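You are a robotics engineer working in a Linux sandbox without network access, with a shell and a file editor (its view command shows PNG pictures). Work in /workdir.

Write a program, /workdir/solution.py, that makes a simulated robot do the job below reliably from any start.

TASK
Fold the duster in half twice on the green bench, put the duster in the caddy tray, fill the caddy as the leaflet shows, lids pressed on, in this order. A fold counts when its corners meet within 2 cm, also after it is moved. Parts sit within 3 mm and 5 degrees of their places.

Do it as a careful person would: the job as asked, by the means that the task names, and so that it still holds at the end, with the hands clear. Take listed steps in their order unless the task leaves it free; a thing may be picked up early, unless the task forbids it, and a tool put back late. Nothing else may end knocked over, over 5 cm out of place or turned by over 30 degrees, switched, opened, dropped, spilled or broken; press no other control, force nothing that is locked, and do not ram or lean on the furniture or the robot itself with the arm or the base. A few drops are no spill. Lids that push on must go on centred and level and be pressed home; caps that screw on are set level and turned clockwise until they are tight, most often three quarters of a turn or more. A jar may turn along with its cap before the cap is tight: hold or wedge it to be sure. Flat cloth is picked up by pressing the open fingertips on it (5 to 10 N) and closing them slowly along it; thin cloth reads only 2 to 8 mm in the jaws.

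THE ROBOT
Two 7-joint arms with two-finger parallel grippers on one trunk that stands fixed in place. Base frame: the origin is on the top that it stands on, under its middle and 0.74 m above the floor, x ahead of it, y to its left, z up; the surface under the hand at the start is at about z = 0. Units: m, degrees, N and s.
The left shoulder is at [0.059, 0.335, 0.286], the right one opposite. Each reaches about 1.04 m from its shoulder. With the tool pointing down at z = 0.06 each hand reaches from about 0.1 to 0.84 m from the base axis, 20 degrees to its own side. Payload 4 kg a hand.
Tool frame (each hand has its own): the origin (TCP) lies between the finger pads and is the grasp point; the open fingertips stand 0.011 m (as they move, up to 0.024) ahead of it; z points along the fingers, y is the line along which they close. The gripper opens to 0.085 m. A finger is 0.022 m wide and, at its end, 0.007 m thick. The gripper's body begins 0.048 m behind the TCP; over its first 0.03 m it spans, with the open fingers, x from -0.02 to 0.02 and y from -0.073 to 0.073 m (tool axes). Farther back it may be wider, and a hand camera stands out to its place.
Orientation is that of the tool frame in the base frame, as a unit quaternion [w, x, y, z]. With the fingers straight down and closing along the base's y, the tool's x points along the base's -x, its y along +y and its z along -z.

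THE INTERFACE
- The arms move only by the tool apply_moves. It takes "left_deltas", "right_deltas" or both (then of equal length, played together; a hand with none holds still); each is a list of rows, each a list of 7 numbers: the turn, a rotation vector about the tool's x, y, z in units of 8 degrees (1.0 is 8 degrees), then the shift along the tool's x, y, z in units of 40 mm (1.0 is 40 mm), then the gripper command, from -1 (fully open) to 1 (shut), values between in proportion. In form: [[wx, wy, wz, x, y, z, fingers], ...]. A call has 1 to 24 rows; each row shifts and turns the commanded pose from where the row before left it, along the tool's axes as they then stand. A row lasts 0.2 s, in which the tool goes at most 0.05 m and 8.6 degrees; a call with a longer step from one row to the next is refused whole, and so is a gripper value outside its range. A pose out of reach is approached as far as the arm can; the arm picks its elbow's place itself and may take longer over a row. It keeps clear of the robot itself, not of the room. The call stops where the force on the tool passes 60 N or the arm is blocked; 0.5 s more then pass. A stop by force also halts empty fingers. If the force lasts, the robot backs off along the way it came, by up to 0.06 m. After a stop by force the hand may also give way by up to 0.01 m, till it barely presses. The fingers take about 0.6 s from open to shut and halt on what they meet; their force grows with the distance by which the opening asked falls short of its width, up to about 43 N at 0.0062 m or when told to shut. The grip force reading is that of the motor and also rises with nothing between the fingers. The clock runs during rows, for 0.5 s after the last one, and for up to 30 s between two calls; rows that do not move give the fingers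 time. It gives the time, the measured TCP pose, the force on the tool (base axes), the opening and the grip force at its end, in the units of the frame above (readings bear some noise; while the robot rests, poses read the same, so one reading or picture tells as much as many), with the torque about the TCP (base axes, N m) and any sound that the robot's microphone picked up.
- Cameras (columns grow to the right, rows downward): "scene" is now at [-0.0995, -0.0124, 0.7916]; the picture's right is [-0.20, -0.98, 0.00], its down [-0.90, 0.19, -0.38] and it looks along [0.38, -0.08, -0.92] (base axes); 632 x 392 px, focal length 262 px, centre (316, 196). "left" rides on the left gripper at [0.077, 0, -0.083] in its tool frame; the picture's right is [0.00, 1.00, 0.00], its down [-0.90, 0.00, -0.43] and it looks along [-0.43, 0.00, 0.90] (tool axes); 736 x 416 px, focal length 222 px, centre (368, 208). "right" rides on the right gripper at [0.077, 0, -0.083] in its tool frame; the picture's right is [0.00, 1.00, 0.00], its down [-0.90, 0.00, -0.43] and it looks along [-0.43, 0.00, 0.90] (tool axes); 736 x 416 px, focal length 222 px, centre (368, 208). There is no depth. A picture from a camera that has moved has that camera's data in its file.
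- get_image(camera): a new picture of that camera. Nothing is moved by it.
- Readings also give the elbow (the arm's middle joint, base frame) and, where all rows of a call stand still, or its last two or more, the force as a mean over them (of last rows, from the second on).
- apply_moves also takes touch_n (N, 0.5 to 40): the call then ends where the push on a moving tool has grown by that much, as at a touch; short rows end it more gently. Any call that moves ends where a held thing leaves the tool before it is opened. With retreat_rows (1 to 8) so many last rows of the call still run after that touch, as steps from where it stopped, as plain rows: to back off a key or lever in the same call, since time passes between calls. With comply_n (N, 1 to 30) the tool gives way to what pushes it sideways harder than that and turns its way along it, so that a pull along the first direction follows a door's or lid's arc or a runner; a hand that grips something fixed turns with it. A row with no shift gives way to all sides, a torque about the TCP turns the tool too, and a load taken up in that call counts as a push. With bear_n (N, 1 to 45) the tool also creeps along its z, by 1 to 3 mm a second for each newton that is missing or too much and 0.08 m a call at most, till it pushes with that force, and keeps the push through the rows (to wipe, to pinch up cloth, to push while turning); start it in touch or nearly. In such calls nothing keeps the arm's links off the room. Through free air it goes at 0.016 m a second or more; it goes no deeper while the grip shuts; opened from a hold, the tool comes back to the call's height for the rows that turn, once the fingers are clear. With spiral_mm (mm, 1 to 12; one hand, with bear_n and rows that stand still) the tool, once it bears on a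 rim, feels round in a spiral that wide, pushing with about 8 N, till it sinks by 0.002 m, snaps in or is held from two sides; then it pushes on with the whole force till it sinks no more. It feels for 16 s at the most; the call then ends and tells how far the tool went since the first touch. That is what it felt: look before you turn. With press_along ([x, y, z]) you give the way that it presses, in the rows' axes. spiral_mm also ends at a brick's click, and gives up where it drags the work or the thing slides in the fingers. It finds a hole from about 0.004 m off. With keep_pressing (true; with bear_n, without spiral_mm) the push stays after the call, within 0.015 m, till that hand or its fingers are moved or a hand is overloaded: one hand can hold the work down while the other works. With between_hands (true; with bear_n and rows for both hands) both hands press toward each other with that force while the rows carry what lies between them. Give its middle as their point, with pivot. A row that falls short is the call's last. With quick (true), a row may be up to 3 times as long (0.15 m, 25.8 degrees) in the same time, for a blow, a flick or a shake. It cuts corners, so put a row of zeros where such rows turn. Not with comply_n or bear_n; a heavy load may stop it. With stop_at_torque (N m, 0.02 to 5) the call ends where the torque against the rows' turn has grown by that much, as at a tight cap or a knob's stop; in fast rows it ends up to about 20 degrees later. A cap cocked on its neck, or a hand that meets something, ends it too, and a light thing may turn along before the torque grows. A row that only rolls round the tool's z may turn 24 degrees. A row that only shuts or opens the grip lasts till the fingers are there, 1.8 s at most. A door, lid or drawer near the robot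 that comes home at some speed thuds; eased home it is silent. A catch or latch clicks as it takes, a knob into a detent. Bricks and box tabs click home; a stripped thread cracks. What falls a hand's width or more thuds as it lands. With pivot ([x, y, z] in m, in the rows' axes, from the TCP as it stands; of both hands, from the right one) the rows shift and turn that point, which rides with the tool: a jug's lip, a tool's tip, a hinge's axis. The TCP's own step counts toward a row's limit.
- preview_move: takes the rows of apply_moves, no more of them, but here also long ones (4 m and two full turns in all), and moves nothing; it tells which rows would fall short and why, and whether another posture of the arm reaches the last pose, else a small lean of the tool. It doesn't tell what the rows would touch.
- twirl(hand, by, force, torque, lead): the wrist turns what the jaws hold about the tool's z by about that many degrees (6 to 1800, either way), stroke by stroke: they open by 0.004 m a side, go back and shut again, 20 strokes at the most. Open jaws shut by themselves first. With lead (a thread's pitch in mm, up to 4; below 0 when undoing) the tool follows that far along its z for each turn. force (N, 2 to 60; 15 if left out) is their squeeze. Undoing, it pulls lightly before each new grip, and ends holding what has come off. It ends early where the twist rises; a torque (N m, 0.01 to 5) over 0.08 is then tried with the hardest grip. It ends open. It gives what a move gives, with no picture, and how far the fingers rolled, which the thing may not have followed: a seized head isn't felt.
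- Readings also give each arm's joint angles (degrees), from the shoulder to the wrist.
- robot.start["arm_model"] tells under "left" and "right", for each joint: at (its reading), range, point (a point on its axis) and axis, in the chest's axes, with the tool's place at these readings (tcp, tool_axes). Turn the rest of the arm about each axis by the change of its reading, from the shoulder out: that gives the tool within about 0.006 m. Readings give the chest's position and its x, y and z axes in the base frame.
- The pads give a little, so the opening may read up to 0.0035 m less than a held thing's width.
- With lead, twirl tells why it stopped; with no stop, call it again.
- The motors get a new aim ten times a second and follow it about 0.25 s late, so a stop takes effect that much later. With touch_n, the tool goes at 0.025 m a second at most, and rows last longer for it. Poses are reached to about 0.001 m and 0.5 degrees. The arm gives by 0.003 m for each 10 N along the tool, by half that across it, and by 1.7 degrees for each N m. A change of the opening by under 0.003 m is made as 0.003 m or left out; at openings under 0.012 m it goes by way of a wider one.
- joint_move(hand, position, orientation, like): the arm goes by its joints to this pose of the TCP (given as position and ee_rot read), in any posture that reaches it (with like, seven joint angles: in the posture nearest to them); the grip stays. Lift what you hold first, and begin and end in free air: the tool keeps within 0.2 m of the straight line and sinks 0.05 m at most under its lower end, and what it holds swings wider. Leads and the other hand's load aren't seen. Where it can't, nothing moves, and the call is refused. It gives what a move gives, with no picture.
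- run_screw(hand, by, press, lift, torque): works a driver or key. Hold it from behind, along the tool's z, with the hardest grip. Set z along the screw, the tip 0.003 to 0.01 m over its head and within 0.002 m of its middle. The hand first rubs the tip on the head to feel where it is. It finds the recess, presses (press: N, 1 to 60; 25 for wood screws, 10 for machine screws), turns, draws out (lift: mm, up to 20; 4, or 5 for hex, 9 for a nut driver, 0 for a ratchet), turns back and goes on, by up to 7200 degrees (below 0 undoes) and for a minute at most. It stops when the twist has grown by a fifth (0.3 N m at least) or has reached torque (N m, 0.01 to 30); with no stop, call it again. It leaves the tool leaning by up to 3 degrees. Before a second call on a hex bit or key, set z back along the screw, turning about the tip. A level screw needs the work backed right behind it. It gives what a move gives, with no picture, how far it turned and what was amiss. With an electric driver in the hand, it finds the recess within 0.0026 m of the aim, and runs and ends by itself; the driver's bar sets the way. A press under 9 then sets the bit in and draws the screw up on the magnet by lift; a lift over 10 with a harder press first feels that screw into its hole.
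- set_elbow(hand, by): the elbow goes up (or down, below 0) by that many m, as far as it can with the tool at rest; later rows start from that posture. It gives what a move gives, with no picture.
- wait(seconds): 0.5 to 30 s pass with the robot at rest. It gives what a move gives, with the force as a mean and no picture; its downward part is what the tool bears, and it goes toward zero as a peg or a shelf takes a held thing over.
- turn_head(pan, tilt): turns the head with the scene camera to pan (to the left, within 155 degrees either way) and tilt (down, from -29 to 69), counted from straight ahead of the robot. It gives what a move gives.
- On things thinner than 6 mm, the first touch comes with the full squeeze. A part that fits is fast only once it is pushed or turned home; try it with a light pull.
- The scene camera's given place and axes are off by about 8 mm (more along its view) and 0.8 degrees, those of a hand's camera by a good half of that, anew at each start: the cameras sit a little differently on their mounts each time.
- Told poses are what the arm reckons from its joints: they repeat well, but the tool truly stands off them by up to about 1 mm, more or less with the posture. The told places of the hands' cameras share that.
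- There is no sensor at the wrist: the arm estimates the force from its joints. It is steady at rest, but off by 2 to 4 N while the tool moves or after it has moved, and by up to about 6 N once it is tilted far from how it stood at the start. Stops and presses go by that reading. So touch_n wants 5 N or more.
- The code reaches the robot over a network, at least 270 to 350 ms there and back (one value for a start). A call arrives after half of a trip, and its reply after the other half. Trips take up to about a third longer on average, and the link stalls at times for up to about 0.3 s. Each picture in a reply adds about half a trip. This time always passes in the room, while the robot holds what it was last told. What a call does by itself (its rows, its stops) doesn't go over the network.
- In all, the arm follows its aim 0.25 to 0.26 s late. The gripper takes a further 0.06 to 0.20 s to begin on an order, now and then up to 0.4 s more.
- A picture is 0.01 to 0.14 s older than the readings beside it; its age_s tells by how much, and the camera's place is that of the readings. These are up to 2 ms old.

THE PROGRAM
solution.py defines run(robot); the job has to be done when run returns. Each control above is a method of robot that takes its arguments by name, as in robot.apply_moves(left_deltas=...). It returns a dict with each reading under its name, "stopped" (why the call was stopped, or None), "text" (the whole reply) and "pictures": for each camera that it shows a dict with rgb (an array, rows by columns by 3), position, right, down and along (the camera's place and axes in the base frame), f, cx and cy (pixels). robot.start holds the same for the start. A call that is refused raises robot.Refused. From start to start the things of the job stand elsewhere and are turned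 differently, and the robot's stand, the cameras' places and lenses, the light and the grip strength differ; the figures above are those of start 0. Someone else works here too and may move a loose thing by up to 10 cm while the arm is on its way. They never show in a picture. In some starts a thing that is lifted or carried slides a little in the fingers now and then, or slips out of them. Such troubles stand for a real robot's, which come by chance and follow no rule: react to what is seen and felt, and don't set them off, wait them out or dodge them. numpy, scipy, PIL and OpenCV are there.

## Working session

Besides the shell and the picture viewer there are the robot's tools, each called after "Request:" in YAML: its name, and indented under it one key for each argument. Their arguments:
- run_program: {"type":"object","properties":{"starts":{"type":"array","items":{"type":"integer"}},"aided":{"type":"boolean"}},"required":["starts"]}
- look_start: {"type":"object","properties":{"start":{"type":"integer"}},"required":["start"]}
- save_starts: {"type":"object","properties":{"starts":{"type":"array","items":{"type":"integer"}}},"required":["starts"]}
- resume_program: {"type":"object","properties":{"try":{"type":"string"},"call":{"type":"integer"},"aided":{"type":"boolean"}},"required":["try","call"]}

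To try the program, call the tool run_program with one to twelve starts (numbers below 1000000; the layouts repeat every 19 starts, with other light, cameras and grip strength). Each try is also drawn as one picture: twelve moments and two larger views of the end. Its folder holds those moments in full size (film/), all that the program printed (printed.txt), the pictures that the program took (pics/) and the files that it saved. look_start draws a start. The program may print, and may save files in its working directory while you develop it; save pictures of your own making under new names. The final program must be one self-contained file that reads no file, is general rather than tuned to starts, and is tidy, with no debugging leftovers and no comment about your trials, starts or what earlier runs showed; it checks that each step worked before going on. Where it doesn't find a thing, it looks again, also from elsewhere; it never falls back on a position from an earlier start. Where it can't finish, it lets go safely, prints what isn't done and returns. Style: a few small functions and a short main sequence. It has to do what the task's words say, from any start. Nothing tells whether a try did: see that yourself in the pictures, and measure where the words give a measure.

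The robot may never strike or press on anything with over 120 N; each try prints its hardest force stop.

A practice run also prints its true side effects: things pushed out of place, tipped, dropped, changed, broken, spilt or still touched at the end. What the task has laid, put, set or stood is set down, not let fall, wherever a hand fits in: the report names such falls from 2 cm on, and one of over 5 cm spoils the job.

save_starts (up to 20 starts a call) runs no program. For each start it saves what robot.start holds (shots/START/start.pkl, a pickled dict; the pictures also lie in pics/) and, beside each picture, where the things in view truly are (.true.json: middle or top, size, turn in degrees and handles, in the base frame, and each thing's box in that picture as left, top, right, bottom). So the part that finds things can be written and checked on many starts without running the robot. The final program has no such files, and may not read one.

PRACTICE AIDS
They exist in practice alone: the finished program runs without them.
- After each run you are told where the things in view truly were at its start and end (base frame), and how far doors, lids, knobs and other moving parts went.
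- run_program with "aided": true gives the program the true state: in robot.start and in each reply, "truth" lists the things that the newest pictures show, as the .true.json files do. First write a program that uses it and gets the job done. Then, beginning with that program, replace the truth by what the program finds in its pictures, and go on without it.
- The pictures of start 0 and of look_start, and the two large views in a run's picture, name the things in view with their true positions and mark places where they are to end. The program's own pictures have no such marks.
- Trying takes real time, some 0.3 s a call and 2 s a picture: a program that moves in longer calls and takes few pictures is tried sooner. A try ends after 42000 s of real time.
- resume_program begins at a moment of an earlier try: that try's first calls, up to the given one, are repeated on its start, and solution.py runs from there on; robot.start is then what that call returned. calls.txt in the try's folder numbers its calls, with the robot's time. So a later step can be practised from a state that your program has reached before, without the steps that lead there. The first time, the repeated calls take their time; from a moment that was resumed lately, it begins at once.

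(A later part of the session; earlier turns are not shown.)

Request:
run_program:
  starts: [247,248,250,251,252,253,255,256,258,259,260,262]
  aided: true

```text
start 247: the program ran to its end; ended at 1034 s after 488 calls; force stops 0; side effects: none; picture: runs/101_start247/film.png
truly, at the start (base frame, m): duster middle [0.365, 0.42, 0.017], its own corners [[0.29, 0.347, 0.012], [0.268, 0.432, 0.014], [0.429, 0.43, 0.001], [0.409, 0.327, 0.001]], 25% lying open; green bench top [0.375, -0.085, 0.0], turned 90.0 degrees; caddy tray top [0.415, -0.028, 0.018], turned 90.0 degrees; small oil bottle middle [0.147, -0.386, 0.015], turned -90.0 degrees; small cleaner bottle middle [0.269, -0.431, 0.015], turned 180.0 degrees; small cream bottle middle [0.278, -0.203, 0.053], turned 119.0 degrees; polish tin middle [0.195, 0.052, 0.022], turned -177.0 degrees; polish tin middle [0.272, -0.048, 0.026], turned 83.0 degrees; shine brush middle [0.187, -0.301, 0.023], turned 127.0 degrees; polish knob middle [0.357, -0.447, 0.014], turned -37.0 degrees; polish lid middle [0.466, -0.357, 0.017], turned 21.0 degrees; polish lid middle [0.201, -0.122, 0.016], turned -10.0 degrees; care caddy middle [0.415, -0.107, 0.026], turned -90.0 degrees; caddy board middle [0.365, -0.155, 0.006], turned -90.0 degrees; caddy leaflet middle [0.664, -0.065, 0.133], turned -93.0 degrees
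truly, at the end (base frame, m): duster middle [0.411, -0.024, 0.021], its own corners [[0.34, 0.045, 0.024], [0.346, 0.049, 0.019], [0.339, 0.048, 0.02], [0.338, 0.043, 0.023]], 27% lying open; green bench top [0.375, -0.085, 0.0], turned 90.0 degrees; caddy tray top [0.415, -0.028, 0.018], turned 90.0 degrees; small oil bottle middle [0.486, -0.162, 0.059], turned -170.0 degrees; small cleaner bottle middle [0.485, -0.209, 0.059], turned 99.0 degrees; small cream bottle middle [0.486, -0.258, 0.059], turned 64.0 degrees; polish tin middle [0.419, -0.17, 0.032], turned -147.0 degrees; polish tin middle [0.419, -0.248, 0.032], turned 82.0 degrees; shine brush middle [0.35, -0.185, 0.034], turned 90.0 degrees; polish knob middle [0.35, -0.259, 0.041], turned 80.0 degrees; polish lid middle [0.419, -0.17, 0.042], turned 28.0 degrees; polish lid middle [0.419, -0.248, 0.042], turned -8.0 degrees; caddy board middle [0.365, -0.155, 0.006], turned -90.0 degrees; care caddy middle [0.415, -0.107, 0.026], turned -90.0 degrees; leather coin purse middle [0.405, 0.596, 0.008], turned -4.0 degrees; balm tin middle [0.275, 0.596, 0.008], turned -85.0 degrees
truly, parts that move: brown mailer right inner wall turns from 90 (shut) to 0 (open) degrees: 0 at the start, 0 to 0 on the way, 0 at the end; brown mailer right lid wing turns from 90 (shut) to 0 (open) degrees: 0 at the start, 0 to 0 on the way, 0 at the end; brown mailer right wall top turns from 90 (shut) to 0 (open) degrees: 0 at the start, 0 to 0 on the way, 0 at the end
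The duster lies folded in the tray and the caddy is filled.

start 248: the program ran to its end; ended at 1174 s after 551 calls; force stops 0; side effects: none; picture: runs/101_start248/film.png
truly, at the start (base frame, m): duster middle [0.391, 0.361, 0.022], its own corners [[0.322, 0.299, 0.005], [0.308, 0.387, 0.001], [0.439, 0.337, 0.025], [0.438, 0.268, 0.001]], 20% lying open; green bench top [0.325, -0.135, 0.0], turned 90.0 degrees; caddy tray top [0.365, -0.078, 0.018], turned 90.0 degrees; small oil bottle middle [0.414, -0.489, 0.015], turned 2.0 degrees; small cleaner bottle middle [0.264, -0.383, 0.053], turned -104.0 degrees; small cream bottle middle [0.31, -0.395, 0.053], turned -90.0 degrees; polish tin middle [0.184, 0.043, 0.021], turned -31.0 degrees; polish tin middle [0.175, -0.051, 0.026], turned -46.0 degrees; shine brush middle [0.185, -0.407, 0.028], turned -102.0 degrees; polish knob middle [0.26, -0.432, 0.035], turned 76.0 degrees; polish lid middle [0.192, -0.315, 0.017], turned -172.0 degrees; polish lid middle [0.178, -0.169, 0.017], turned -65.0 degrees; care caddy middle [0.365, -0.157, 0.026], turned -90.0 degrees; caddy board middle [0.315, -0.205, 0.006], turned -90.0 degrees; caddy leaflet middle [0.593, -0.259, 0.133], turned -90.0 degrees
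truly, at the end (base frame, m): duster middle [0.611, 0.341, 0.011], its own corners [[0.66, 0.233, 0.003], [0.631, 0.291, 0.022], [0.52, 0.422, 0.001], [0.668, 0.233, 0.001]], 25% lying open; green bench top [0.325, -0.135, 0.0], turned 90.0 degrees; caddy tray top [0.365, -0.078, 0.018], turned 90.0 degrees; small oil bottle middle [0.414, -0.489, 0.015], turned 2.0 degrees; small cleaner bottle middle [0.264, -0.383, 0.053], turned -104.0 degrees; small cream bottle middle [0.31, -0.395, 0.053], turned -90.0 degrees; polish tin middle [0.184, 0.043, 0.021], turned -31.0 degrees; polish tin middle [0.175, -0.051, 0.026], turned -46.0 degrees; shine brush middle [0.185, -0.407, 0.028], turned -102.0 degrees; polish knob middle [0.26, -0.432, 0.035], turned 76.0 degrees; polish lid middle [0.192, -0.315, 0.017], turned -172.0 degrees; polish lid middle [0.178, -0.169, 0.017], turned -65.0 degrees; care caddy middle [0.365, -0.157, 0.026], turned -90.0 degrees; caddy board middle [0.315, -0.205, 0.006], turned -90.0 degrees; caddy leaflet middle [0.593, -0.259, 0.133], turned -90.0 degrees; leather coin purse middle [0.355, 0.546, 0.008], turned -4.0 degrees
truly, parts that move: brown mailer right wall top turns from 90 (shut) to 0 (open) degrees: 0 at the start, 0 to 0 on the way, 0 at the end; brown mailer right back ear turns from 90 (shut) to 0 (open) degrees: 0 at the start, 0 to 0 on the way, 0 at the end; brown mailer right inner wall turns from 90 (shut) to 0 (open) degrees: 0 at the start, 0 to 0 on the way, 0 at the end; brown mailer right outer wall turns from 90 (shut) to 0 (open) degrees: -0 at the start, -0 to -0 on the way, -0 at the end

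start 250: the program ran to its end; ended at 1022 s after 468 calls; force stops 0; side effects: none; picture: runs/101_start250/film.png
truly, at the start (base frame, m): duster middle [0.337, 0.361, 0.019], its own corners [[0.265, 0.293, 0.001], [0.25, 0.381, 0.011], [0.421, 0.375, 0.001], [0.403, 0.288, 0.001]], 23% lying open; green bench top [0.325, -0.135, 0.0], turned 90.0 degrees; caddy tray top [0.365, -0.078, 0.018], turned 90.0 degrees; small oil bottle middle [0.47, -0.489, 0.015], turned 2.0 degrees; small cleaner bottle middle [0.212, -0.481, 0.015], turned 0.0 degrees; small cream bottle middle [0.443, -0.368, 0.053], turned 72.0 degrees; polish tin middle [0.2, -0.01, 0.026], turned -90.0 degrees; polish tin middle [0.171, -0.096, 0.026], turned 12.0 degrees; shine brush middle [0.178, -0.351, 0.028], turned -77.0 degrees; polish knob middle [0.381, -0.396, 0.035], turned -117.0 degrees; polish lid middle [0.2, -0.267, 0.017], turned 90.0 degrees; polish lid middle [0.166, -0.17, 0.017], turned 173.0 degrees; caddy leaflet middle [0.616, -0.127, 0.133], turned -89.0 degrees; care caddy middle [0.365, -0.157, 0.026], turned -90.0 degrees; caddy board middle [0.315, -0.205, 0.006], turned -90.0 degrees
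truly, at the end (base frame, m): duster middle [0.356, -0.07, 0.022], its own corners [[0.292, 0.001, 0.026], [0.296, 0.009, 0.019], [0.282, 0.001, 0.02], [0.283, -0.003, 0.026]], 26% lying open; green bench top [0.325, -0.135, 0.0], turned 90.0 degrees; caddy tray top [0.365, -0.079, 0.018], turned 90.0 degrees; small oil bottle middle [0.434, -0.213, 0.059], turned 4.0 degrees; small cleaner bottle middle [0.434, -0.261, 0.059], turned 33.0 degrees; small cream bottle middle [0.434, -0.308, 0.059], turned 74.0 degrees; polish tin middle [0.368, -0.221, 0.032], turned -49.0 degrees; polish tin middle [0.367, -0.299, 0.032], turned 26.0 degrees; shine brush middle [0.298, -0.235, 0.034], turned -90.0 degrees; polish knob middle [0.298, -0.309, 0.041], turned -98.0 degrees; polish lid middle [0.368, -0.221, 0.042], turned 84.0 degrees; polish lid middle [0.367, -0.299, 0.042], turned -174.0 degrees; caddy board middle [0.315, -0.205, 0.006], turned -90.0 degrees; care caddy middle [0.364, -0.158, 0.026], turned -90.0 degrees; leather coin purse middle [0.355, 0.546, 0.008], turned -4.0 degrees; caddy leaflet middle [0.616, -0.127, 0.133], turned -89.0 degrees
truly, parts that move: brown mailer right inner wall turns from 90 (shut) to 0 (open) degrees: 0 at the start, 0 to 0 on the way, 0 at the end; brown mailer right lid wing turns from 90 (shut) to 0 (open) degrees: 0 at the start, 0 to 0 on the way, 0 at the end; brown mailer right outer wall turns from 90 (shut) to 0 (open) degrees: -0 at the start, -0 to -0 on the way, -0 at the end; brown mailer right wall top turns from 90 (shut) to 0 (open) degrees: 0 at the start, 0 to 0 on the way, 0 at the end
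The duster lies folded in the tray and the caddy is filled.

start 251: the program ran to its end; ended at 1157 s after 534 calls; force stops 0; side effects: none; picture: runs/101_start251/film.png
truly, at the start (base frame, m): duster middle [0.388, 0.344, 0.018], its own corners [[0.303, 0.277, 0.014], [0.295, 0.354, 0.008], [0.446, 0.356, 0.001], [0.433, 0.251, 0.001]], 21% lying open; green bench top [0.375, -0.135, 0.0], turned 90.0 degrees; caddy tray top [0.415, -0.078, 0.018], turned 90.0 degrees; small oil bottle middle [0.364, -0.49, 0.015], turned 2.0 degrees; small cleaner bottle middle [0.482, -0.374, 0.053], turned 83.0 degrees; small cream bottle middle [0.434, -0.481, 0.015], turned -1.0 degrees; polish tin middle [0.222, 0.009, 0.026], turned -70.0 degrees; polish tin middle [0.329, -0.39, 0.026], turned -174.0 degrees; shine brush middle [0.206, -0.412, 0.028], turned 162.0 degrees; polish knob middle [0.495, -0.502, 0.014], turned 0.0 degrees; polish lid middle [0.21, -0.311, 0.017], turned 163.0 degrees; polish lid middle [0.25, -0.181, 0.017], turned 90.0 degrees; care caddy middle [0.415, -0.157, 0.026], turned -90.0 degrees; caddy board middle [0.365, -0.205, 0.006], turned -90.0 degrees; caddy leaflet middle [0.661, -0.147, 0.133], turned -88.0 degrees
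truly, at the end (base frame, m): duster middle [0.403, -0.075, 0.021], its own corners [[0.33, -0.012, 0.029], [0.338, -0.001, 0.019], [0.327, -0.009, 0.027], [0.324, -0.014, 0.028]], 27% lying open; green bench top [0.375, -0.135, 0.0], turned 90.0 degrees; caddy tray top [0.415, -0.078, 0.018], turned 90.0 degrees; small oil bottle middle [0.486, -0.212, 0.059], turned -45.0 degrees; small cleaner bottle middle [0.485, -0.26, 0.059], turned 76.0 degrees; small cream bottle middle [0.486, -0.307, 0.059], turned 82.0 degrees; polish tin middle [0.419, -0.221, 0.032], turned -69.0 degrees; polish tin middle [0.419, -0.298, 0.032], turned -175.0 degrees; shine brush middle [0.35, -0.234, 0.034], turned 91.0 degrees; polish knob middle [0.349, -0.309, 0.041], turned 57.0 degrees; polish lid middle [0.419, -0.221, 0.042], turned 166.0 degrees; polish lid middle [0.419, -0.298, 0.042], turned 80.0 degrees; caddy board middle [0.365, -0.205, 0.006], turned -90.0 degrees; care caddy middle [0.416, -0.157, 0.026], turned -90.0 degrees; leather coin purse middle [0.405, 0.546, 0.008], turned -4.0 degrees; balm tin middle [0.275, 0.546, 0.008], turned -85.0 degrees
truly, parts that move: brown mailer right inner wall turns from 90 (shut) to 0 (open) degrees: 0 at the start, 0 to 0 on the way, 0 at the end; brown mailer right wall top turns from 90 (shut) to 0 (open) degrees: 0 at the start, 0 to 0 on the way, 0 at the end; brown mailer right outer wall turns from 90 (shut) to 0 (open) degrees: -0 at the start, -0 to -0 on the way, -0 at the end; brown mailer right front ear turns from 90 (shut) to 0 (open) degrees: -0 at the start, -0 to -0 on the way, -0 at the end
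brush: the brush does not sit in its place; trying again
The duster lies folded in the tray and the caddy is filled.

start 252: the program ran to its end; ended at 1074 s after 497 calls; force stops 0; side effects: none; picture: runs/101_start252/film.png
truly, at the start (base frame, m): duster middle [0.403, 0.285, 0.016], its own corners [[0.307, 0.26, 0.001], [0.335, 0.347, 0.01], [0.473, 0.258, 0.001], [0.415, 0.185, 0.001]], 25% lying open; green bench top [0.375, -0.185, 0.0], turned 90.0 degrees; caddy tray top [0.415, -0.128, 0.018], turned 90.0 degrees; small oil bottle middle [0.269, -0.388, 0.053], turned 101.0 degrees; small cleaner bottle middle [0.571, -0.509, 0.015], turned -112.0 degrees; small cream bottle middle [0.47, -0.549, 0.015], turned -179.0 degrees; polish tin middle [0.208, -0.05, 0.026], turned -23.0 degrees; polish tin middle [0.192, -0.128, 0.021], turned -96.0 degrees; shine brush middle [0.194, -0.45, 0.025], turned 162.0 degrees; polish knob middle [0.315, -0.553, 0.014], turned -170.0 degrees; polish lid middle [0.228, -0.31, 0.017], turned 36.0 degrees; polish lid middle [0.25, -0.231, 0.017], turned 90.0 degrees; care caddy middle [0.415, -0.207, 0.026], turned -90.0 degrees; caddy board middle [0.365, -0.255, 0.006], turned -90.0 degrees; caddy leaflet middle [0.666, -0.244, 0.133], turned -91.0 degrees
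truly, at the end (base frame, m): duster middle [0.407, -0.121, 0.021], its own corners [[0.335, -0.05, 0.024], [0.34, -0.049, 0.019], [0.336, -0.054, 0.021], [0.334, -0.052, 0.022]], 26% lying open; green bench top [0.375, -0.185, 0.0], turned 90.0 degrees; caddy tray top [0.415, -0.128, 0.018], turned 90.0 degrees; small oil bottle middle [0.486, -0.262, 0.059], turned 104.0 degrees; small cleaner bottle middle [0.486, -0.31, 0.059], turned -104.0 degrees; small cream bottle middle [0.485, -0.357, 0.059], turned 165.0 degrees; polish tin middle [0.418, -0.27, 0.032], turned -28.0 degrees; polish tin middle [0.418, -0.348, 0.032], turned -96.0 degrees; shine brush middle [0.349, -0.284, 0.034], turned 91.0 degrees; polish knob middle [0.349, -0.359, 0.041], turned 104.0 degrees; polish lid middle [0.418, -0.27, 0.042], turned 25.0 degrees; polish lid middle [0.418, -0.348, 0.042], turned 103.0 degrees; caddy board middle [0.365, -0.255, 0.006], turned -90.0 degrees; care caddy middle [0.415, -0.207, 0.026], turned -90.0 degrees; leather coin purse middle [0.405, 0.496, 0.008], turned -4.0 degrees; caddy leaflet middle [0.666, -0.244, 0.133], turned -91.0 degrees
truly, parts that move: brown mailer right inner wall turns from 90 (shut) to 0 (open) degrees: 0 at the start, 0 to 0 on the way, 0 at the end; brown mailer right outer wall turns from 90 (shut) to 0 (open) degrees: -0 at the start, -0 to -0 on the way, -0 at the end; brown mailer right wall top turns from 90 (shut) to 0 (open) degrees: 0 at the start, 0 to 0 on the way, 0 at the end
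The duster lies folded in the tray and the caddy is filled.

start 253: the program ran to its end; ended at 842 s after 382 calls; force stops 0; side effects: none; picture: runs/101_start253/film.png
truly, at the start (base frame, m): duster middle [0.351, 0.312, 0.018], its own corners [[0.27, 0.253, 0.003], [0.262, 0.338, 0.017], [0.457, 0.339, 0.001], [0.426, 0.236, 0.001]], 25% lying open; green bench top [0.375, -0.185, 0.0], turned 90.0 degrees; caddy tray top [0.415, -0.128, 0.018], turned 90.0 degrees; small oil bottle middle [0.218, -0.531, 0.015], turned 0.0 degrees; small cleaner bottle middle [0.213, -0.439, 0.053], turned -131.0 degrees; small cream bottle middle [0.378, -0.417, 0.053], turned -77.0 degrees; polish tin middle [0.216, -0.031, 0.026], turned -172.0 degrees; polish tin middle [0.275, -0.105, 0.026], turned -167.0 degrees; shine brush middle [0.443, -0.52, 0.014], turned 6.0 degrees; polish knob middle [0.312, -0.48, 0.035], turned 154.0 degrees; polish lid middle [0.24, -0.338, 0.017], turned 67.0 degrees; polish lid middle [0.2, -0.24, 0.015], turned 103.0 degrees; care caddy middle [0.415, -0.207, 0.026], turned -90.0 degrees; caddy board middle [0.365, -0.255, 0.006], turned -90.0 degrees; caddy leaflet middle [0.652, -0.183, 0.133], turned -89.0 degrees
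truly, at the end (base frame, m): duster middle [0.41, -0.125, 0.021], its own corners [[0.339, -0.057, 0.024], [0.345, -0.052, 0.019], [0.337, -0.053, 0.019], [0.335, -0.058, 0.022]], 27% lying open; green bench top [0.375, -0.185, 0.0], turned 90.0 degrees; caddy tray top [0.415, -0.128, 0.018], turned 90.0 degrees; small oil bottle middle [0.487, -0.262, 0.059], turned -47.0 degrees; small cleaner bottle middle [0.486, -0.31, 0.059], turned -151.0 degrees; small cream bottle middle [0.486, -0.358, 0.059], turned -78.0 degrees; polish tin middle [0.419, -0.27, 0.032], turned -178.0 degrees; polish tin middle [0.418, -0.35, 0.032], turned -171.0 degrees; shine brush middle [0.35, -0.285, 0.034], turned -90.0 degrees; polish knob middle [0.35, -0.358, 0.041], turned 163.0 degrees; polish lid middle [0.419, -0.27, 0.042], turned 66.0 degrees; polish lid middle [0.418, -0.35, 0.042], turned 105.0 degrees; caddy board middle [0.365, -0.255, 0.006], turned -90.0 degrees; care caddy middle [0.416, -0.207, 0.026], turned -90.0 degrees; leather coin purse middle [0.405, 0.496, 0.008], turned -4.0 degrees; balm tin middle [0.275, 0.496, 0.008], turned -85.0 degrees
truly, parts that move: brown mailer right inner wall turns from 90 (shut) to 0 (open) degrees: 0 at the start, 0 to 0 on the way, 0 at the end; brown mailer right wall top turns from 90 (shut) to 0 (open) degrees: 0 at the start, 0 to 0 on the way, 0 at the end; brown mailer right lid wing turns from 90 (shut) to 0 (open) degrees: 0 at the start, 0 to 0 on the way, 0 at the end
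The duster lies folded in the tray and the caddy is filled.

start 255: the program ran to its end; ended at 1162 s after 580 calls; force stops 0; side effects: none; picture: runs/101_start255/film.png
truly, at the start (base frame, m): duster middle [0.329, 0.331, 0.017], its own corners [[0.239, 0.271, 0.006], [0.24, 0.351, 0.009], [0.41, 0.35, 0.001], [0.349, 0.234, 0.001]], 25% lying open; green bench top [0.375, -0.185, 0.0], turned 90.0 degrees; caddy tray top [0.415, -0.128, 0.018], turned 90.0 degrees; small oil bottle middle [0.452, -0.418, 0.053], turned -179.0 degrees; small cleaner bottle middle [0.504, -0.44, 0.053], turned -78.0 degrees; small cream bottle middle [0.315, -0.532, 0.015], turned -176.0 degrees; polish tin middle [0.256, -0.041, 0.026], turned -117.0 degrees; polish tin middle [0.25, -0.145, 0.026], turned -90.0 degrees; shine brush middle [0.165, -0.433, 0.014], turned 77.0 degrees; polish knob middle [0.373, -0.43, 0.035], turned 89.0 degrees; polish lid middle [0.221, -0.317, 0.017], turned -162.0 degrees; polish lid middle [0.214, -0.237, 0.017], turned 175.0 degrees; care caddy middle [0.415, -0.207, 0.026], turned -90.0 degrees
truly, at the end (base frame, m): duster middle [0.421, 0.272, 0.003], its own corners [[0.241, 0.378, 0.003], [0.528, 0.441, 0.002], [0.597, 0.165, 0.007], [0.319, 0.109, 0.015]], 98% lying open; green bench top [0.375, -0.185, 0.0], turned 90.0 degrees; caddy tray top [0.415, -0.128, 0.018], turned 90.0 degrees; small oil bottle middle [0.452, -0.418, 0.053], turned -179.0 degrees; small cleaner bottle middle [0.504, -0.44, 0.053], turned -78.0 degrees; small cream bottle middle [0.315, -0.532, 0.015], turned -176.0 degrees; polish tin middle [0.256, -0.041, 0.026], turned -117.0 degrees; polish tin middle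 [0.25, -0.145, 0.026], turned -90.0 degrees; shine brush middle [0.165, -0.433, 0.014], turned 77.0 degrees; polish knob middle [0.373, -0.43, 0.035], turned 89.0 degrees; polish lid middle [0.221, -0.317, 0.017], turned -162.0 degrees; polish lid middle [0.214, -0.237, 0.017], turned 175.0 degrees; balm tin middle [0.275, 0.496, 0.008], turned -85.0 degrees; care caddy middle [0.415, -0.207, 0.026], turned -90.0 degrees; leather coin purse middle [0.405, 0.496, 0.008], turned -4.0 degrees; caddy board middle [0.365, -0.255, 0.006], turned -90.0 degrees
truly, parts that move: brown mailer right inner wall turns from 90 (shut) to 0 (open) degrees: 0 at the start, 0 to 0 on the way, 0 at the end; brown mailer right wall top turns from 90 (shut) to 0 (open) degrees: 0 at the start, 0 to 0 on the way, 0 at the end; brown mailer right lid wing turns from 90 (shut) to 0 (open) degrees: 0 at the start, 0 to 0 on the way, 0 at the end

start 256: the program ran to its end; ended at 817 s after 384 calls; force stops 0; side effects: none; picture: runs/101_start256/film.png
truly, at the start (base frame, m): duster middle [0.386, 0.368, 0.02], its own corners [[0.314, 0.285, 0.023], [0.292, 0.362, 0.003], [0.452, 0.376, 0.001], [0.446, 0.29, 0.001]], 22% lying open; green bench top [0.325, -0.135, 0.0], turned 90.0 degrees; caddy tray top [0.365, -0.078, 0.018], turned 90.0 degrees; small oil bottle middle [0.375, -0.395, 0.053], turned -90.0 degrees; small cleaner bottle middle [0.304, -0.398, 0.053], turned 67.0 degrees; small cream bottle middle [0.252, -0.502, 0.015], turned 0.0 degrees; polish tin middle [0.163, 0.011, 0.026], turned -155.0 degrees; polish tin middle [0.192, -0.105, 0.026], turned 150.0 degrees; polish knob middle [0.451, -0.387, 0.035], turned 124.0 degrees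; polish lid middle [0.2, -0.267, 0.017], turned 90.0 degrees; polish lid middle [0.2, -0.181, 0.017], turned 90.0 degrees; care caddy middle [0.365, -0.157, 0.026], turned -90.0 degrees; caddy leaflet middle [0.613, -0.191, 0.133], turned -88.0 degrees; caddy board middle [0.315, -0.205, 0.006], turned -90.0 degrees
truly, at the end (base frame, m): duster middle [0.353, -0.076, 0.021], its own corners [[0.283, -0.007, 0.024], [0.288, -0.004, 0.019], [0.277, -0.009, 0.021], [0.276, -0.01, 0.023]], 27% lying open; green bench top [0.325, -0.135, 0.0], turned 90.0 degrees; caddy tray top [0.365, -0.078, 0.018], turned 90.0 degrees; small oil bottle middle [0.435, -0.212, 0.059], turned -101.0 degrees; small cleaner bottle middle [0.435, -0.259, 0.059], turned 73.0 degrees; small cream bottle middle [0.435, -0.307, 0.059], turned -21.0 degrees; polish tin middle [0.367, -0.221, 0.032], turned -146.0 degrees; polish tin middle [0.368, -0.299, 0.032], turned 149.0 degrees; shine brush middle [0.299, -0.235, 0.034], turned -90.0 degrees; polish knob middle [0.3, -0.309, 0.041], turned 170.0 degrees; polish lid middle [0.367, -0.221, 0.042], turned 104.0 degrees; polish lid middle [0.368, -0.299, 0.042], turned 82.0 degrees; caddy board middle [0.315, -0.205, 0.006], turned -90.0 degrees; care caddy middle [0.365, -0.157, 0.026], turned -90.0 degrees; leather coin purse middle [0.355, 0.546, 0.008], turned -4.0 degrees; caddy leaflet middle [0.613, -0.191, 0.133], turned -88.0 degrees
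truly, parts that move: brown mailer right inner wall turns from 90 (shut) to 0 (open) degrees: 0 at the start, 0 to 0 on the way, 0 at the end; brown mailer right wall top turns from 90 (shut) to 0 (open) degrees: 0 at the start, 0 to 0 on the way, 0 at the end
The duster lies folded in the tray and the caddy is filled.

start 258: the program ran to its end; ended at 878 s after 418 calls; force stops 0; side effects: none; picture: runs/101_start258/film.png
truly, at the start (base frame, m): duster middle [0.379, 0.326, 0.018], its own corners [[0.305, 0.291, 0.001], [0.297, 0.374, 0.004], [0.428, 0.318, 0.001], [0.387, 0.228, 0.001]], 25% lying open; green bench top [0.325, -0.135, 0.0], turned 90.0 degrees; caddy tray top [0.365, -0.078, 0.018], turned 90.0 degrees; small oil bottle middle [0.445, -0.492, 0.015], turned -1.0 degrees; small cleaner bottle middle [0.375, -0.374, 0.053], turned 85.0 degrees; small cream bottle middle [0.338, -0.421, 0.053], turned -10.0 degrees; polish tin middle [0.2, -0.01, 0.026], turned -90.0 degrees; polish tin middle [0.2, -0.095, 0.026], turned -90.0 degrees; shine brush middle [0.157, -0.412, 0.028], turned 84.0 degrees; polish knob middle [0.271, -0.419, 0.035], turned 89.0 degrees; polish lid middle [0.188, -0.288, 0.017], turned -101.0 degrees; polish lid middle [0.171, -0.174, 0.017], turned 169.0 degrees; caddy leaflet middle [0.609, -0.124, 0.133], turned -85.0 degrees; care caddy middle [0.365, -0.157, 0.026], turned -90.0 degrees; caddy board middle [0.315, -0.205, 0.006], turned -90.0 degrees
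truly, at the end (base frame, m): duster middle [0.358, -0.069, 0.021], its own corners [[0.292, 0.003, 0.024], [0.293, 0.005, 0.019], [0.289, -0.003, 0.021], [0.286, 0.001, 0.022]], 26% lying open; green bench top [0.325, -0.135, 0.0], turned 90.0 degrees; caddy tray top [0.365, -0.078, 0.018], turned 90.0 degrees; small oil bottle middle [0.435, -0.212, 0.059], turned 9.0 degrees; small cleaner bottle middle [0.435, -0.26, 0.059], turned 101.0 degrees; small cream bottle middle [0.435, -0.307, 0.059], turned -55.0 degrees; polish tin middle [0.369, -0.22, 0.032], turned -51.0 degrees; polish tin middle [0.369, -0.298, 0.032], turned -96.0 degrees; shine brush middle [0.299, -0.234, 0.034], turned 90.0 degrees; polish knob middle [0.299, -0.31, 0.041], turned 97.0 degrees; polish lid middle [0.369, -0.22, 0.042], turned -103.0 degrees; polish lid middle [0.369, -0.298, 0.042], turned 157.0 degrees; caddy board middle [0.315, -0.205, 0.006], turned -90.0 degrees; care caddy middle [0.365, -0.157, 0.026], turned -90.0 degrees; leather coin purse middle [0.355, 0.546, 0.008], turned -4.0 degrees; caddy leaflet middle [0.609, -0.124, 0.133], turned -85.0 degrees
truly, parts that move: brown mailer right inner wall turns from 90 (shut) to 0 (open) degrees: 0 at the start, 0 to 0 on the way, 0 at the end; brown mailer right wall top turns from 90 (shut) to 0 (open) degrees: 0 at the start, 0 to 0 on the way, 0 at the end; brown mailer right outer wall turns from 90 (shut) to 0 (open) degrees: -0 at the start, -0 to -0 on the way, -0 at the end
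The duster lies folded in the tray and the caddy is filled.

start 259: the program ran to its end; ended at 1137 s after 561 calls; force stops 0; side effects: none; picture: runs/101_start259/film.png
truly, at the start (base frame, m): duster middle [0.399, 0.289, 0.018], its own corners [[0.331, 0.219, 0.01], [0.308, 0.315, 0.005], [0.453, 0.268, 0.025], [0.455, 0.212, 0.001]], 21% lying open; green bench top [0.375, -0.185, 0.0], turned 90.0 degrees; caddy tray top [0.415, -0.128, 0.018], turned 90.0 degrees; small oil bottle middle [0.221, -0.546, 0.015], turned 180.0 degrees; small cleaner bottle middle [0.499, -0.549, 0.015], turned -180.0 degrees; small cream bottle middle [0.346, -0.538, 0.015], turned 178.0 degrees; polish tin middle [0.25, -0.06, 0.026], turned -90.0 degrees; polish tin middle [0.25, -0.145, 0.026], turned -90.0 degrees; shine brush middle [0.237, -0.427, 0.028], turned -90.0 degrees; polish knob middle [0.409, -0.53, 0.014], turned 5.0 degrees; polish lid middle [0.218, -0.314, 0.017], turned 170.0 degrees; polish lid middle [0.219, -0.219, 0.017], turned 100.0 degrees; care caddy middle [0.415, -0.207, 0.026], turned -90.0 degrees; caddy leaflet middle [0.649, -0.196, 0.133], turned -88.0 degrees; caddy board middle [0.365, -0.255, 0.006], turned -90.0 degrees
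truly, at the end (base frame, m): duster middle [0.515, 0.254, 0.003], its own corners [[0.423, 0.432, 0.001], [0.391, 0.169, 0.001], [0.548, 0.17, 0.004], [0.618, 0.366, 0.003]], 76% lying open; green bench top [0.375, -0.185, 0.0], turned 90.0 degrees; caddy tray top [0.415, -0.128, 0.018], turned 90.0 degrees; small oil bottle middle [0.221, -0.546, 0.015], turned 180.0 degrees; small cleaner bottle middle [0.499, -0.549, 0.015], turned -180.0 degrees; small cream bottle middle [0.346, -0.538, 0.015], turned 178.0 degrees; polish tin middle [0.25, -0.06, 0.026], turned -90.0 degrees; polish tin middle [0.25, -0.145, 0.026], turned -90.0 degrees; shine brush middle [0.237, -0.427, 0.028], turned -90.0 degrees; polish knob middle [0.409, -0.53, 0.014], turned 5.0 degrees; polish lid middle [0.218, -0.314, 0.017], turned 170.0 degrees; polish lid middle [0.219, -0.219, 0.017], turned 100.0 degrees; care caddy middle [0.415, -0.207, 0.026], turned -90.0 degrees; caddy board middle [0.365, -0.255, 0.006], turned -90.0 degrees; caddy leaflet middle [0.649, -0.196, 0.133], turned -88.0 degrees; leather coin purse middle [0.405, 0.496, 0.008], turned -4.0 degrees
truly, parts that move: brown mailer right inner wall turns from 90 (shut) to 0 (open) degrees: 0 at the start, 0 to 0 on the way, 0 at the end; brown mailer right lid wing turns from 90 (shut) to 0 (open) degrees: 0 at the start, 0 to 0 on the way, 0 at the end; brown mailer right front ear turns from 90 (shut) to 0 (open) degrees: -0 at the start, -0 to -0 on the way, -0 at the end; brown mailer right wall top turns from 90 (shut) to 0 (open) degrees: 0 at the start, 0 to 0 on the way, 0 at the end

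start 260: the program ran to its end; ended at 1247 s after 575 calls; force stops 0; side effects: none; picture: runs/101_start260/film.png
truly, at the start (base frame, m): duster middle [0.453, 0.41, 0.02], its own corners [[0.364, 0.356, 0.011], [0.371, 0.443, 0.003], [0.518, 0.391, 0.001], [0.481, 0.316, 0.001]], 21% lying open; green bench top [0.375, -0.085, 0.0], turned 90.0 degrees; caddy tray top [0.415, -0.028, 0.018], turned 90.0 degrees; small oil bottle middle [0.475, -0.372, 0.053], turned 134.0 degrees; small cleaner bottle middle [0.365, -0.335, 0.053], turned 68.0 degrees; small cream bottle middle [0.164, -0.337, 0.015], turned 89.0 degrees; polish tin middle [0.271, 0.028, 0.026], turned -87.0 degrees; polish tin middle [0.195, 0.014, 0.022], turned -17.0 degrees; shine brush middle [0.276, -0.332, 0.028], turned 4.0 degrees; polish knob middle [0.318, -0.459, 0.014], turned 170.0 degrees; polish lid middle [0.25, -0.217, 0.017], turned 90.0 degrees; polish lid middle [0.215, -0.116, 0.017], turned -87.0 degrees; care caddy middle [0.415, -0.107, 0.026], turned -90.0 degrees; caddy board middle [0.365, -0.155, 0.006], turned -90.0 degrees; caddy leaflet middle [0.65, -0.174, 0.133], turned -89.0 degrees
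truly, at the end (base frame, m): duster middle [0.498, 0.214, 0.01], its own corners [[0.451, 0.205, 0.017], [0.46, 0.186, 0.004], [0.589, 0.385, 0.004], [0.484, 0.232, 0.009]], 31% lying open; green bench top [0.375, -0.085, 0.0], turned 90.0 degrees; caddy tray top [0.415, -0.028, 0.018], turned 90.0 degrees; small oil bottle middle [0.475, -0.372, 0.053], turned 134.0 degrees; small cleaner bottle middle [0.365, -0.335, 0.053], turned 68.0 degrees; small cream bottle middle [0.164, -0.337, 0.015], turned 89.0 degrees; polish tin middle [0.271, 0.028, 0.026], turned -88.0 degrees; polish tin middle [0.195, 0.014, 0.022], turned -17.0 degrees; shine brush middle [0.276, -0.332, 0.028], turned 3.0 degrees; polish knob middle [0.318, -0.459, 0.014], turned 170.0 degrees; polish lid middle [0.25, -0.217, 0.017], turned 90.0 degrees; polish lid middle [0.215, -0.116, 0.017], turned -87.0 degrees; care caddy middle [0.415, -0.107, 0.026], turned -90.0 degrees; caddy board middle [0.365, -0.155, 0.006], turned -90.0 degrees; caddy leaflet middle [0.65, -0.174, 0.133], turned -89.0 degrees
truly, parts that move: brown mailer right inner wall turns from 90 (shut) to 0 (open) degrees: 0 at the start, 0 to 0 on the way, 0 at the end; brown mailer right wall top turns from 90 (shut) to 0 (open) degrees: 0 at the start, 0 to 0 on the way, 0 at the end; brown mailer right outer wall turns from 90 (shut) to 0 (open) degrees: -0 at the start, -0 to -0 on the way, -0 at the end; brown mailer right front ear turns from 90 (shut) to 0 (open) degrees: -0 at the start, -0 to -0 on the way, -0 at the end; brown mailer right lid wing turns from 90 (shut) to 0 (open) degrees: 0 at the start, 0 to 0 on the way, 0 at the end
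duster: the duster is not in the fingers; trying again
duster: the duster is not in the fingers; trying again

start 262: the program ran to its end; ended at 923 s after 434 calls; force stops 0; side effects: none; picture: runs/101_start262/film.png
truly, at the start (base frame, m): duster middle [0.378, 0.254, 0.018], its own corners [[0.296, 0.187, 0.016], [0.28, 0.258, 0.017], [0.452, 0.273, 0.001], [0.41, 0.158, 0.001]], 23% lying open; green bench top [0.375, -0.185, 0.0], turned 90.0 degrees; caddy tray top [0.415, -0.128, 0.018], turned 90.0 degrees; small oil bottle middle [0.379, -0.531, 0.015], turned 0.0 degrees; small cleaner bottle middle [0.29, -0.478, 0.053], turned 20.0 degrees; small cream bottle middle [0.436, -0.457, 0.053], turned -20.0 degrees; polish tin middle [0.234, -0.023, 0.026], turned 66.0 degrees; polish tin middle [0.25, -0.145, 0.026], turned -90.0 degrees; polish lid middle [0.192, -0.311, 0.013], turned -6.0 degrees; polish lid middle [0.25, -0.218, 0.017], turned -4.0 degrees; care caddy middle [0.415, -0.207, 0.026], turned -90.0 degrees; caddy board middle [0.365, -0.255, 0.006], turned -90.0 degrees; caddy leaflet middle [0.654, -0.172, 0.133], turned -89.0 degrees
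truly, at the end (base frame, m): duster middle [0.412, -0.123, 0.021], its own corners [[0.341, -0.055, 0.024], [0.35, -0.046, 0.019], [0.341, -0.05, 0.022], [0.339, -0.057, 0.024]], 28% lying open; green bench top [0.375, -0.185, 0.0], turned 90.0 degrees; caddy tray top [0.415, -0.128, 0.018], turned 90.0 degrees; small oil bottle middle [0.485, -0.262, 0.059], turned -177.0 degrees; small cleaner bottle middle [0.486, -0.31, 0.059], turned 1.0 degrees; small cream bottle middle [0.486, -0.358, 0.059], turned -13.0 degrees; polish tin middle [0.419, -0.27, 0.032], turned 68.0 degrees; polish tin middle [0.419, -0.349, 0.032], turned -90.0 degrees; shine brush middle [0.349, -0.285, 0.034], turned 90.0 degrees; polish knob middle [0.349, -0.359, 0.041], turned 34.0 degrees; polish lid middle [0.419, -0.27, 0.042], turned 84.0 degrees; polish lid middle [0.419, -0.349, 0.042], turned -17.0 degrees; caddy board middle [0.365, -0.255, 0.006], turned -90.0 degrees; care caddy middle [0.415, -0.207, 0.026], turned -90.0 degrees; leather coin purse middle [0.405, 0.496, 0.008], turned -4.0 degrees; balm tin middle [0.275, 0.496, 0.008], turned -85.0 degrees
truly, parts that move: brown mailer right inner wall turns from 90 (shut) to 0 (open) degrees: 0 at the start, 0 to 0 on the way, 0 at the end; brown mailer right wall top turns from 90 (shut) to 0 (open) degrees: 0 at the start, 0 to 0 on the way, 0 at the end; brown mailer right front ear turns from 90 (shut) to 0 (open) degrees: -0 at the start, -0 to -0 on the way, -0 at the end
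The duster lies folded in the tray and the caddy is filled.
```

```bash
cd /workdir; python3 dev/seq.py 101
```

```text
247 29:.25 d 49:.6 d 64:.98hhhh Q14 81:.99hhhh Q5 98:.99hhhh Q6 115:1.0hhhh 139:L2g[2,4] sk1.4 G[39,128,128,43] 173:L4g12 192:L4g12 DONE 1033 2/0 1/0 1/0 1/0 1/0 1/0 1/0 1/0 1/0 gap 11 [-4,83,-5]
248 33:.2 P[19] 56:.34 d 69:.57 d 83:.84h-h- d 97:.86hh- d 111:.89hh T52[37] 131:.85h-h d 149:.89hh d 163:.9hh T56[33] 183:.87h-h d 197:.89hh d 211:.9hh T54[33] 231:.86h-h d 248:.89hh d 262:.9hh d 276:.89hh d 290:.9hh s19F+[19,19] 315:.77 d 329:.8 S-[22,22] 354:.8 d 369:.8 d 383:.8 d 397:.8 428:L2g[31,10] sk-2.0 G[39,134,127,41] 462:L4g22 483:g32 H[63] 499:.25 d 512:.25 d 528:.25 d 542:.27 d
250 29:.23 d 50:.54 d 64:.81h-hh d 78:.91hhh d 96:.91h-hh d 110:.92hhh d 128:.92hhh S-[24,49] 153:.8 d 170:1.0hhhh d 184:1.0hhhh 214:L2g[1,4] sk0.3 G[39,129,129,56] 249:L4g18 270:L4g20 DONE 1021 1/0 2/0 1/0 1/0 0/0 0/0 1/0 1/0 1/0 gap 19 [-8,88,-4]
251 29:.21 d 49:.54 d 63:.95hhh d 77:.97hh-h T38[37] 97:.92hhh d 111:.99hh-h d 126:.99hh-h T22x[28] 146:.94hhh d 160:1.0hhhh 184:L2g[11,4] sk1.1 G[39,113,128,28] G[39,113,127,37] 230:L4g24 249:L4g21 !brush does not sit DONE 1157 1/0 1/0 1/0 0/0 0/0 1/0 1/0 1/0 1/0 gap 21 [-13,82,-5]
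252 29:.25 d 49:.55 d 63:.95hh-h d 82:.96hhh T40[60] 103:.91hh-h d 117:.98hhhh Q6 134:1.0hhhh 158:L2g[10,7] sk-0.3 G[39,129,129,48] 192:L4g12 211:L4g7 DONE 1073 1/0 1/0 1/0 1/0 1/0 1/0 1/0 1/0 0/0 gap 7 [-8,86,-5]
253 31:.25 d 50:.55 d 64:.98hhhh Q20 82:.99hhhh 107:L2g[2,3] sk1.1 G[39,127,128,44] 141:L4g15 160:L4g12 DONE 842 2/0 1/0 1/0 1/0 1/0 0/0 0/0 1/0 1/0 gap 12 [-6,82,-5]
255 34:.25 d 53:.57 d 67:.98hhhh Q21 84:1.0hhhh 108:L2g[2,2] sk-0.1 G[39,126,128,37] 142:g36 d 162:g35 s10-[19,43] 192:L4g144 212:g79 H[40] 228:.37 d 242:.43 d 256:.45 s21+[47,47] 283:.51 d 298:.59 d 312:.59 s19+[19,93] 339:.66 d 353:.66 s18+[25,25] 379:.83hh d 395:.94hh d 409:.95hh T26[37] 429:.95hh d 443:.96hhh d 459:.98hhh T7x[19] 479:.94hhh d 493:.96hhh d 510:.97hhh T16x[19] 530:.93hhh d 544:.98hhh d 558:.97hhh d 572:.97hhh d
256 32:.22 d 51:.49 d 65:.73 d 79:.87hhh d 92:.95hh-h d 106:.99hhhh 134:L2g[2,3] sk0.0 G[39,128,129,64] 168:L4g15 189:L4g14 DONE 817 1/0 1/0 0/0 1/0 0/0 1/0 1/0 1/0 1/0 gap 14 [-12,81,-5]
258 31:.25 d 51:.54 d 65:.84hhh d 80:.98hh-h d 95:.96hhh d 114:.98hhh T44[65] 137:.95hhh d 151:1.0hhhh 177:L2g[11,2] sk-0.6 G[39,130,127,51] 213:L4g13 234:L4g9 DONE 877 2/0 2/0 1/0 1/0 0/0 0/0 1/0 1/0 1/0 gap 9 [-7,88,-5]
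259 32:.21 P[16] 52:.38 d 66:.73 d 80:.74 d 97:.77 d 111:.92-hhh d 126:.97hhhh Q27 143:1.0hhhh 168:L2g[5,10] sk-2.0 G[39,129,123,35] 202:g19 d 222:L4g14 s10-[47,55] 250:.54 d 264:.58 d 278:.59 d 293:.61 d 307:.62 s9+[47,66] 336:.51 d 350:.56 d 364:.59 d 378:.6 d 392:.59 s14+[23,70] 419:.59 d 433:.68 d 447:.73 d 461:.77 d 480:.77 d 494:.78 d 510:.79 s18F+[74,43] 535:.7 d 551:.75 d
260 29:.21 P[0] !duster is not in 52:.22 d 71:.49 d 85:.8 d 99:.96hhhh Q21 116:1.0hhhh 140:L2g[4,3] sk1.8 G[39,127,129,24] G[39,115,114,37] 186:g26 d 206:g25 H[24] 222:.44 d 236:.49 d 250:.5 s24-[27,20] 274:.43 d 288:.5 d 302:.5 s24-[51,17] 326:.44 d 340:.47 d 355:.51 d 369:.51 s23-[75,17] 394:.49 d 407:.5 H[20] 422:.28 d 435:.3 H[61] 451:.3 d 466:.31 s14-[68,54] !duster is not in 494:.18 d 508:.21 d 523:.21 s12+[27,71] 552:.28 d 566:.3 d
262 30:.23 d 53:.59 d 67:.91hhh d 81:.96hhhh d 96:.97hhhh Q17 114:1.0hhhh 138:L2g[5,4] sk0.5 G[39,128,128,43] 172:L4g15 191:L4g17 DONE 922 1/0 2/0 1/0 1/0 0/0 1/0 1/0 1/0 0/0 gap 16 [-3,84,-5]
```

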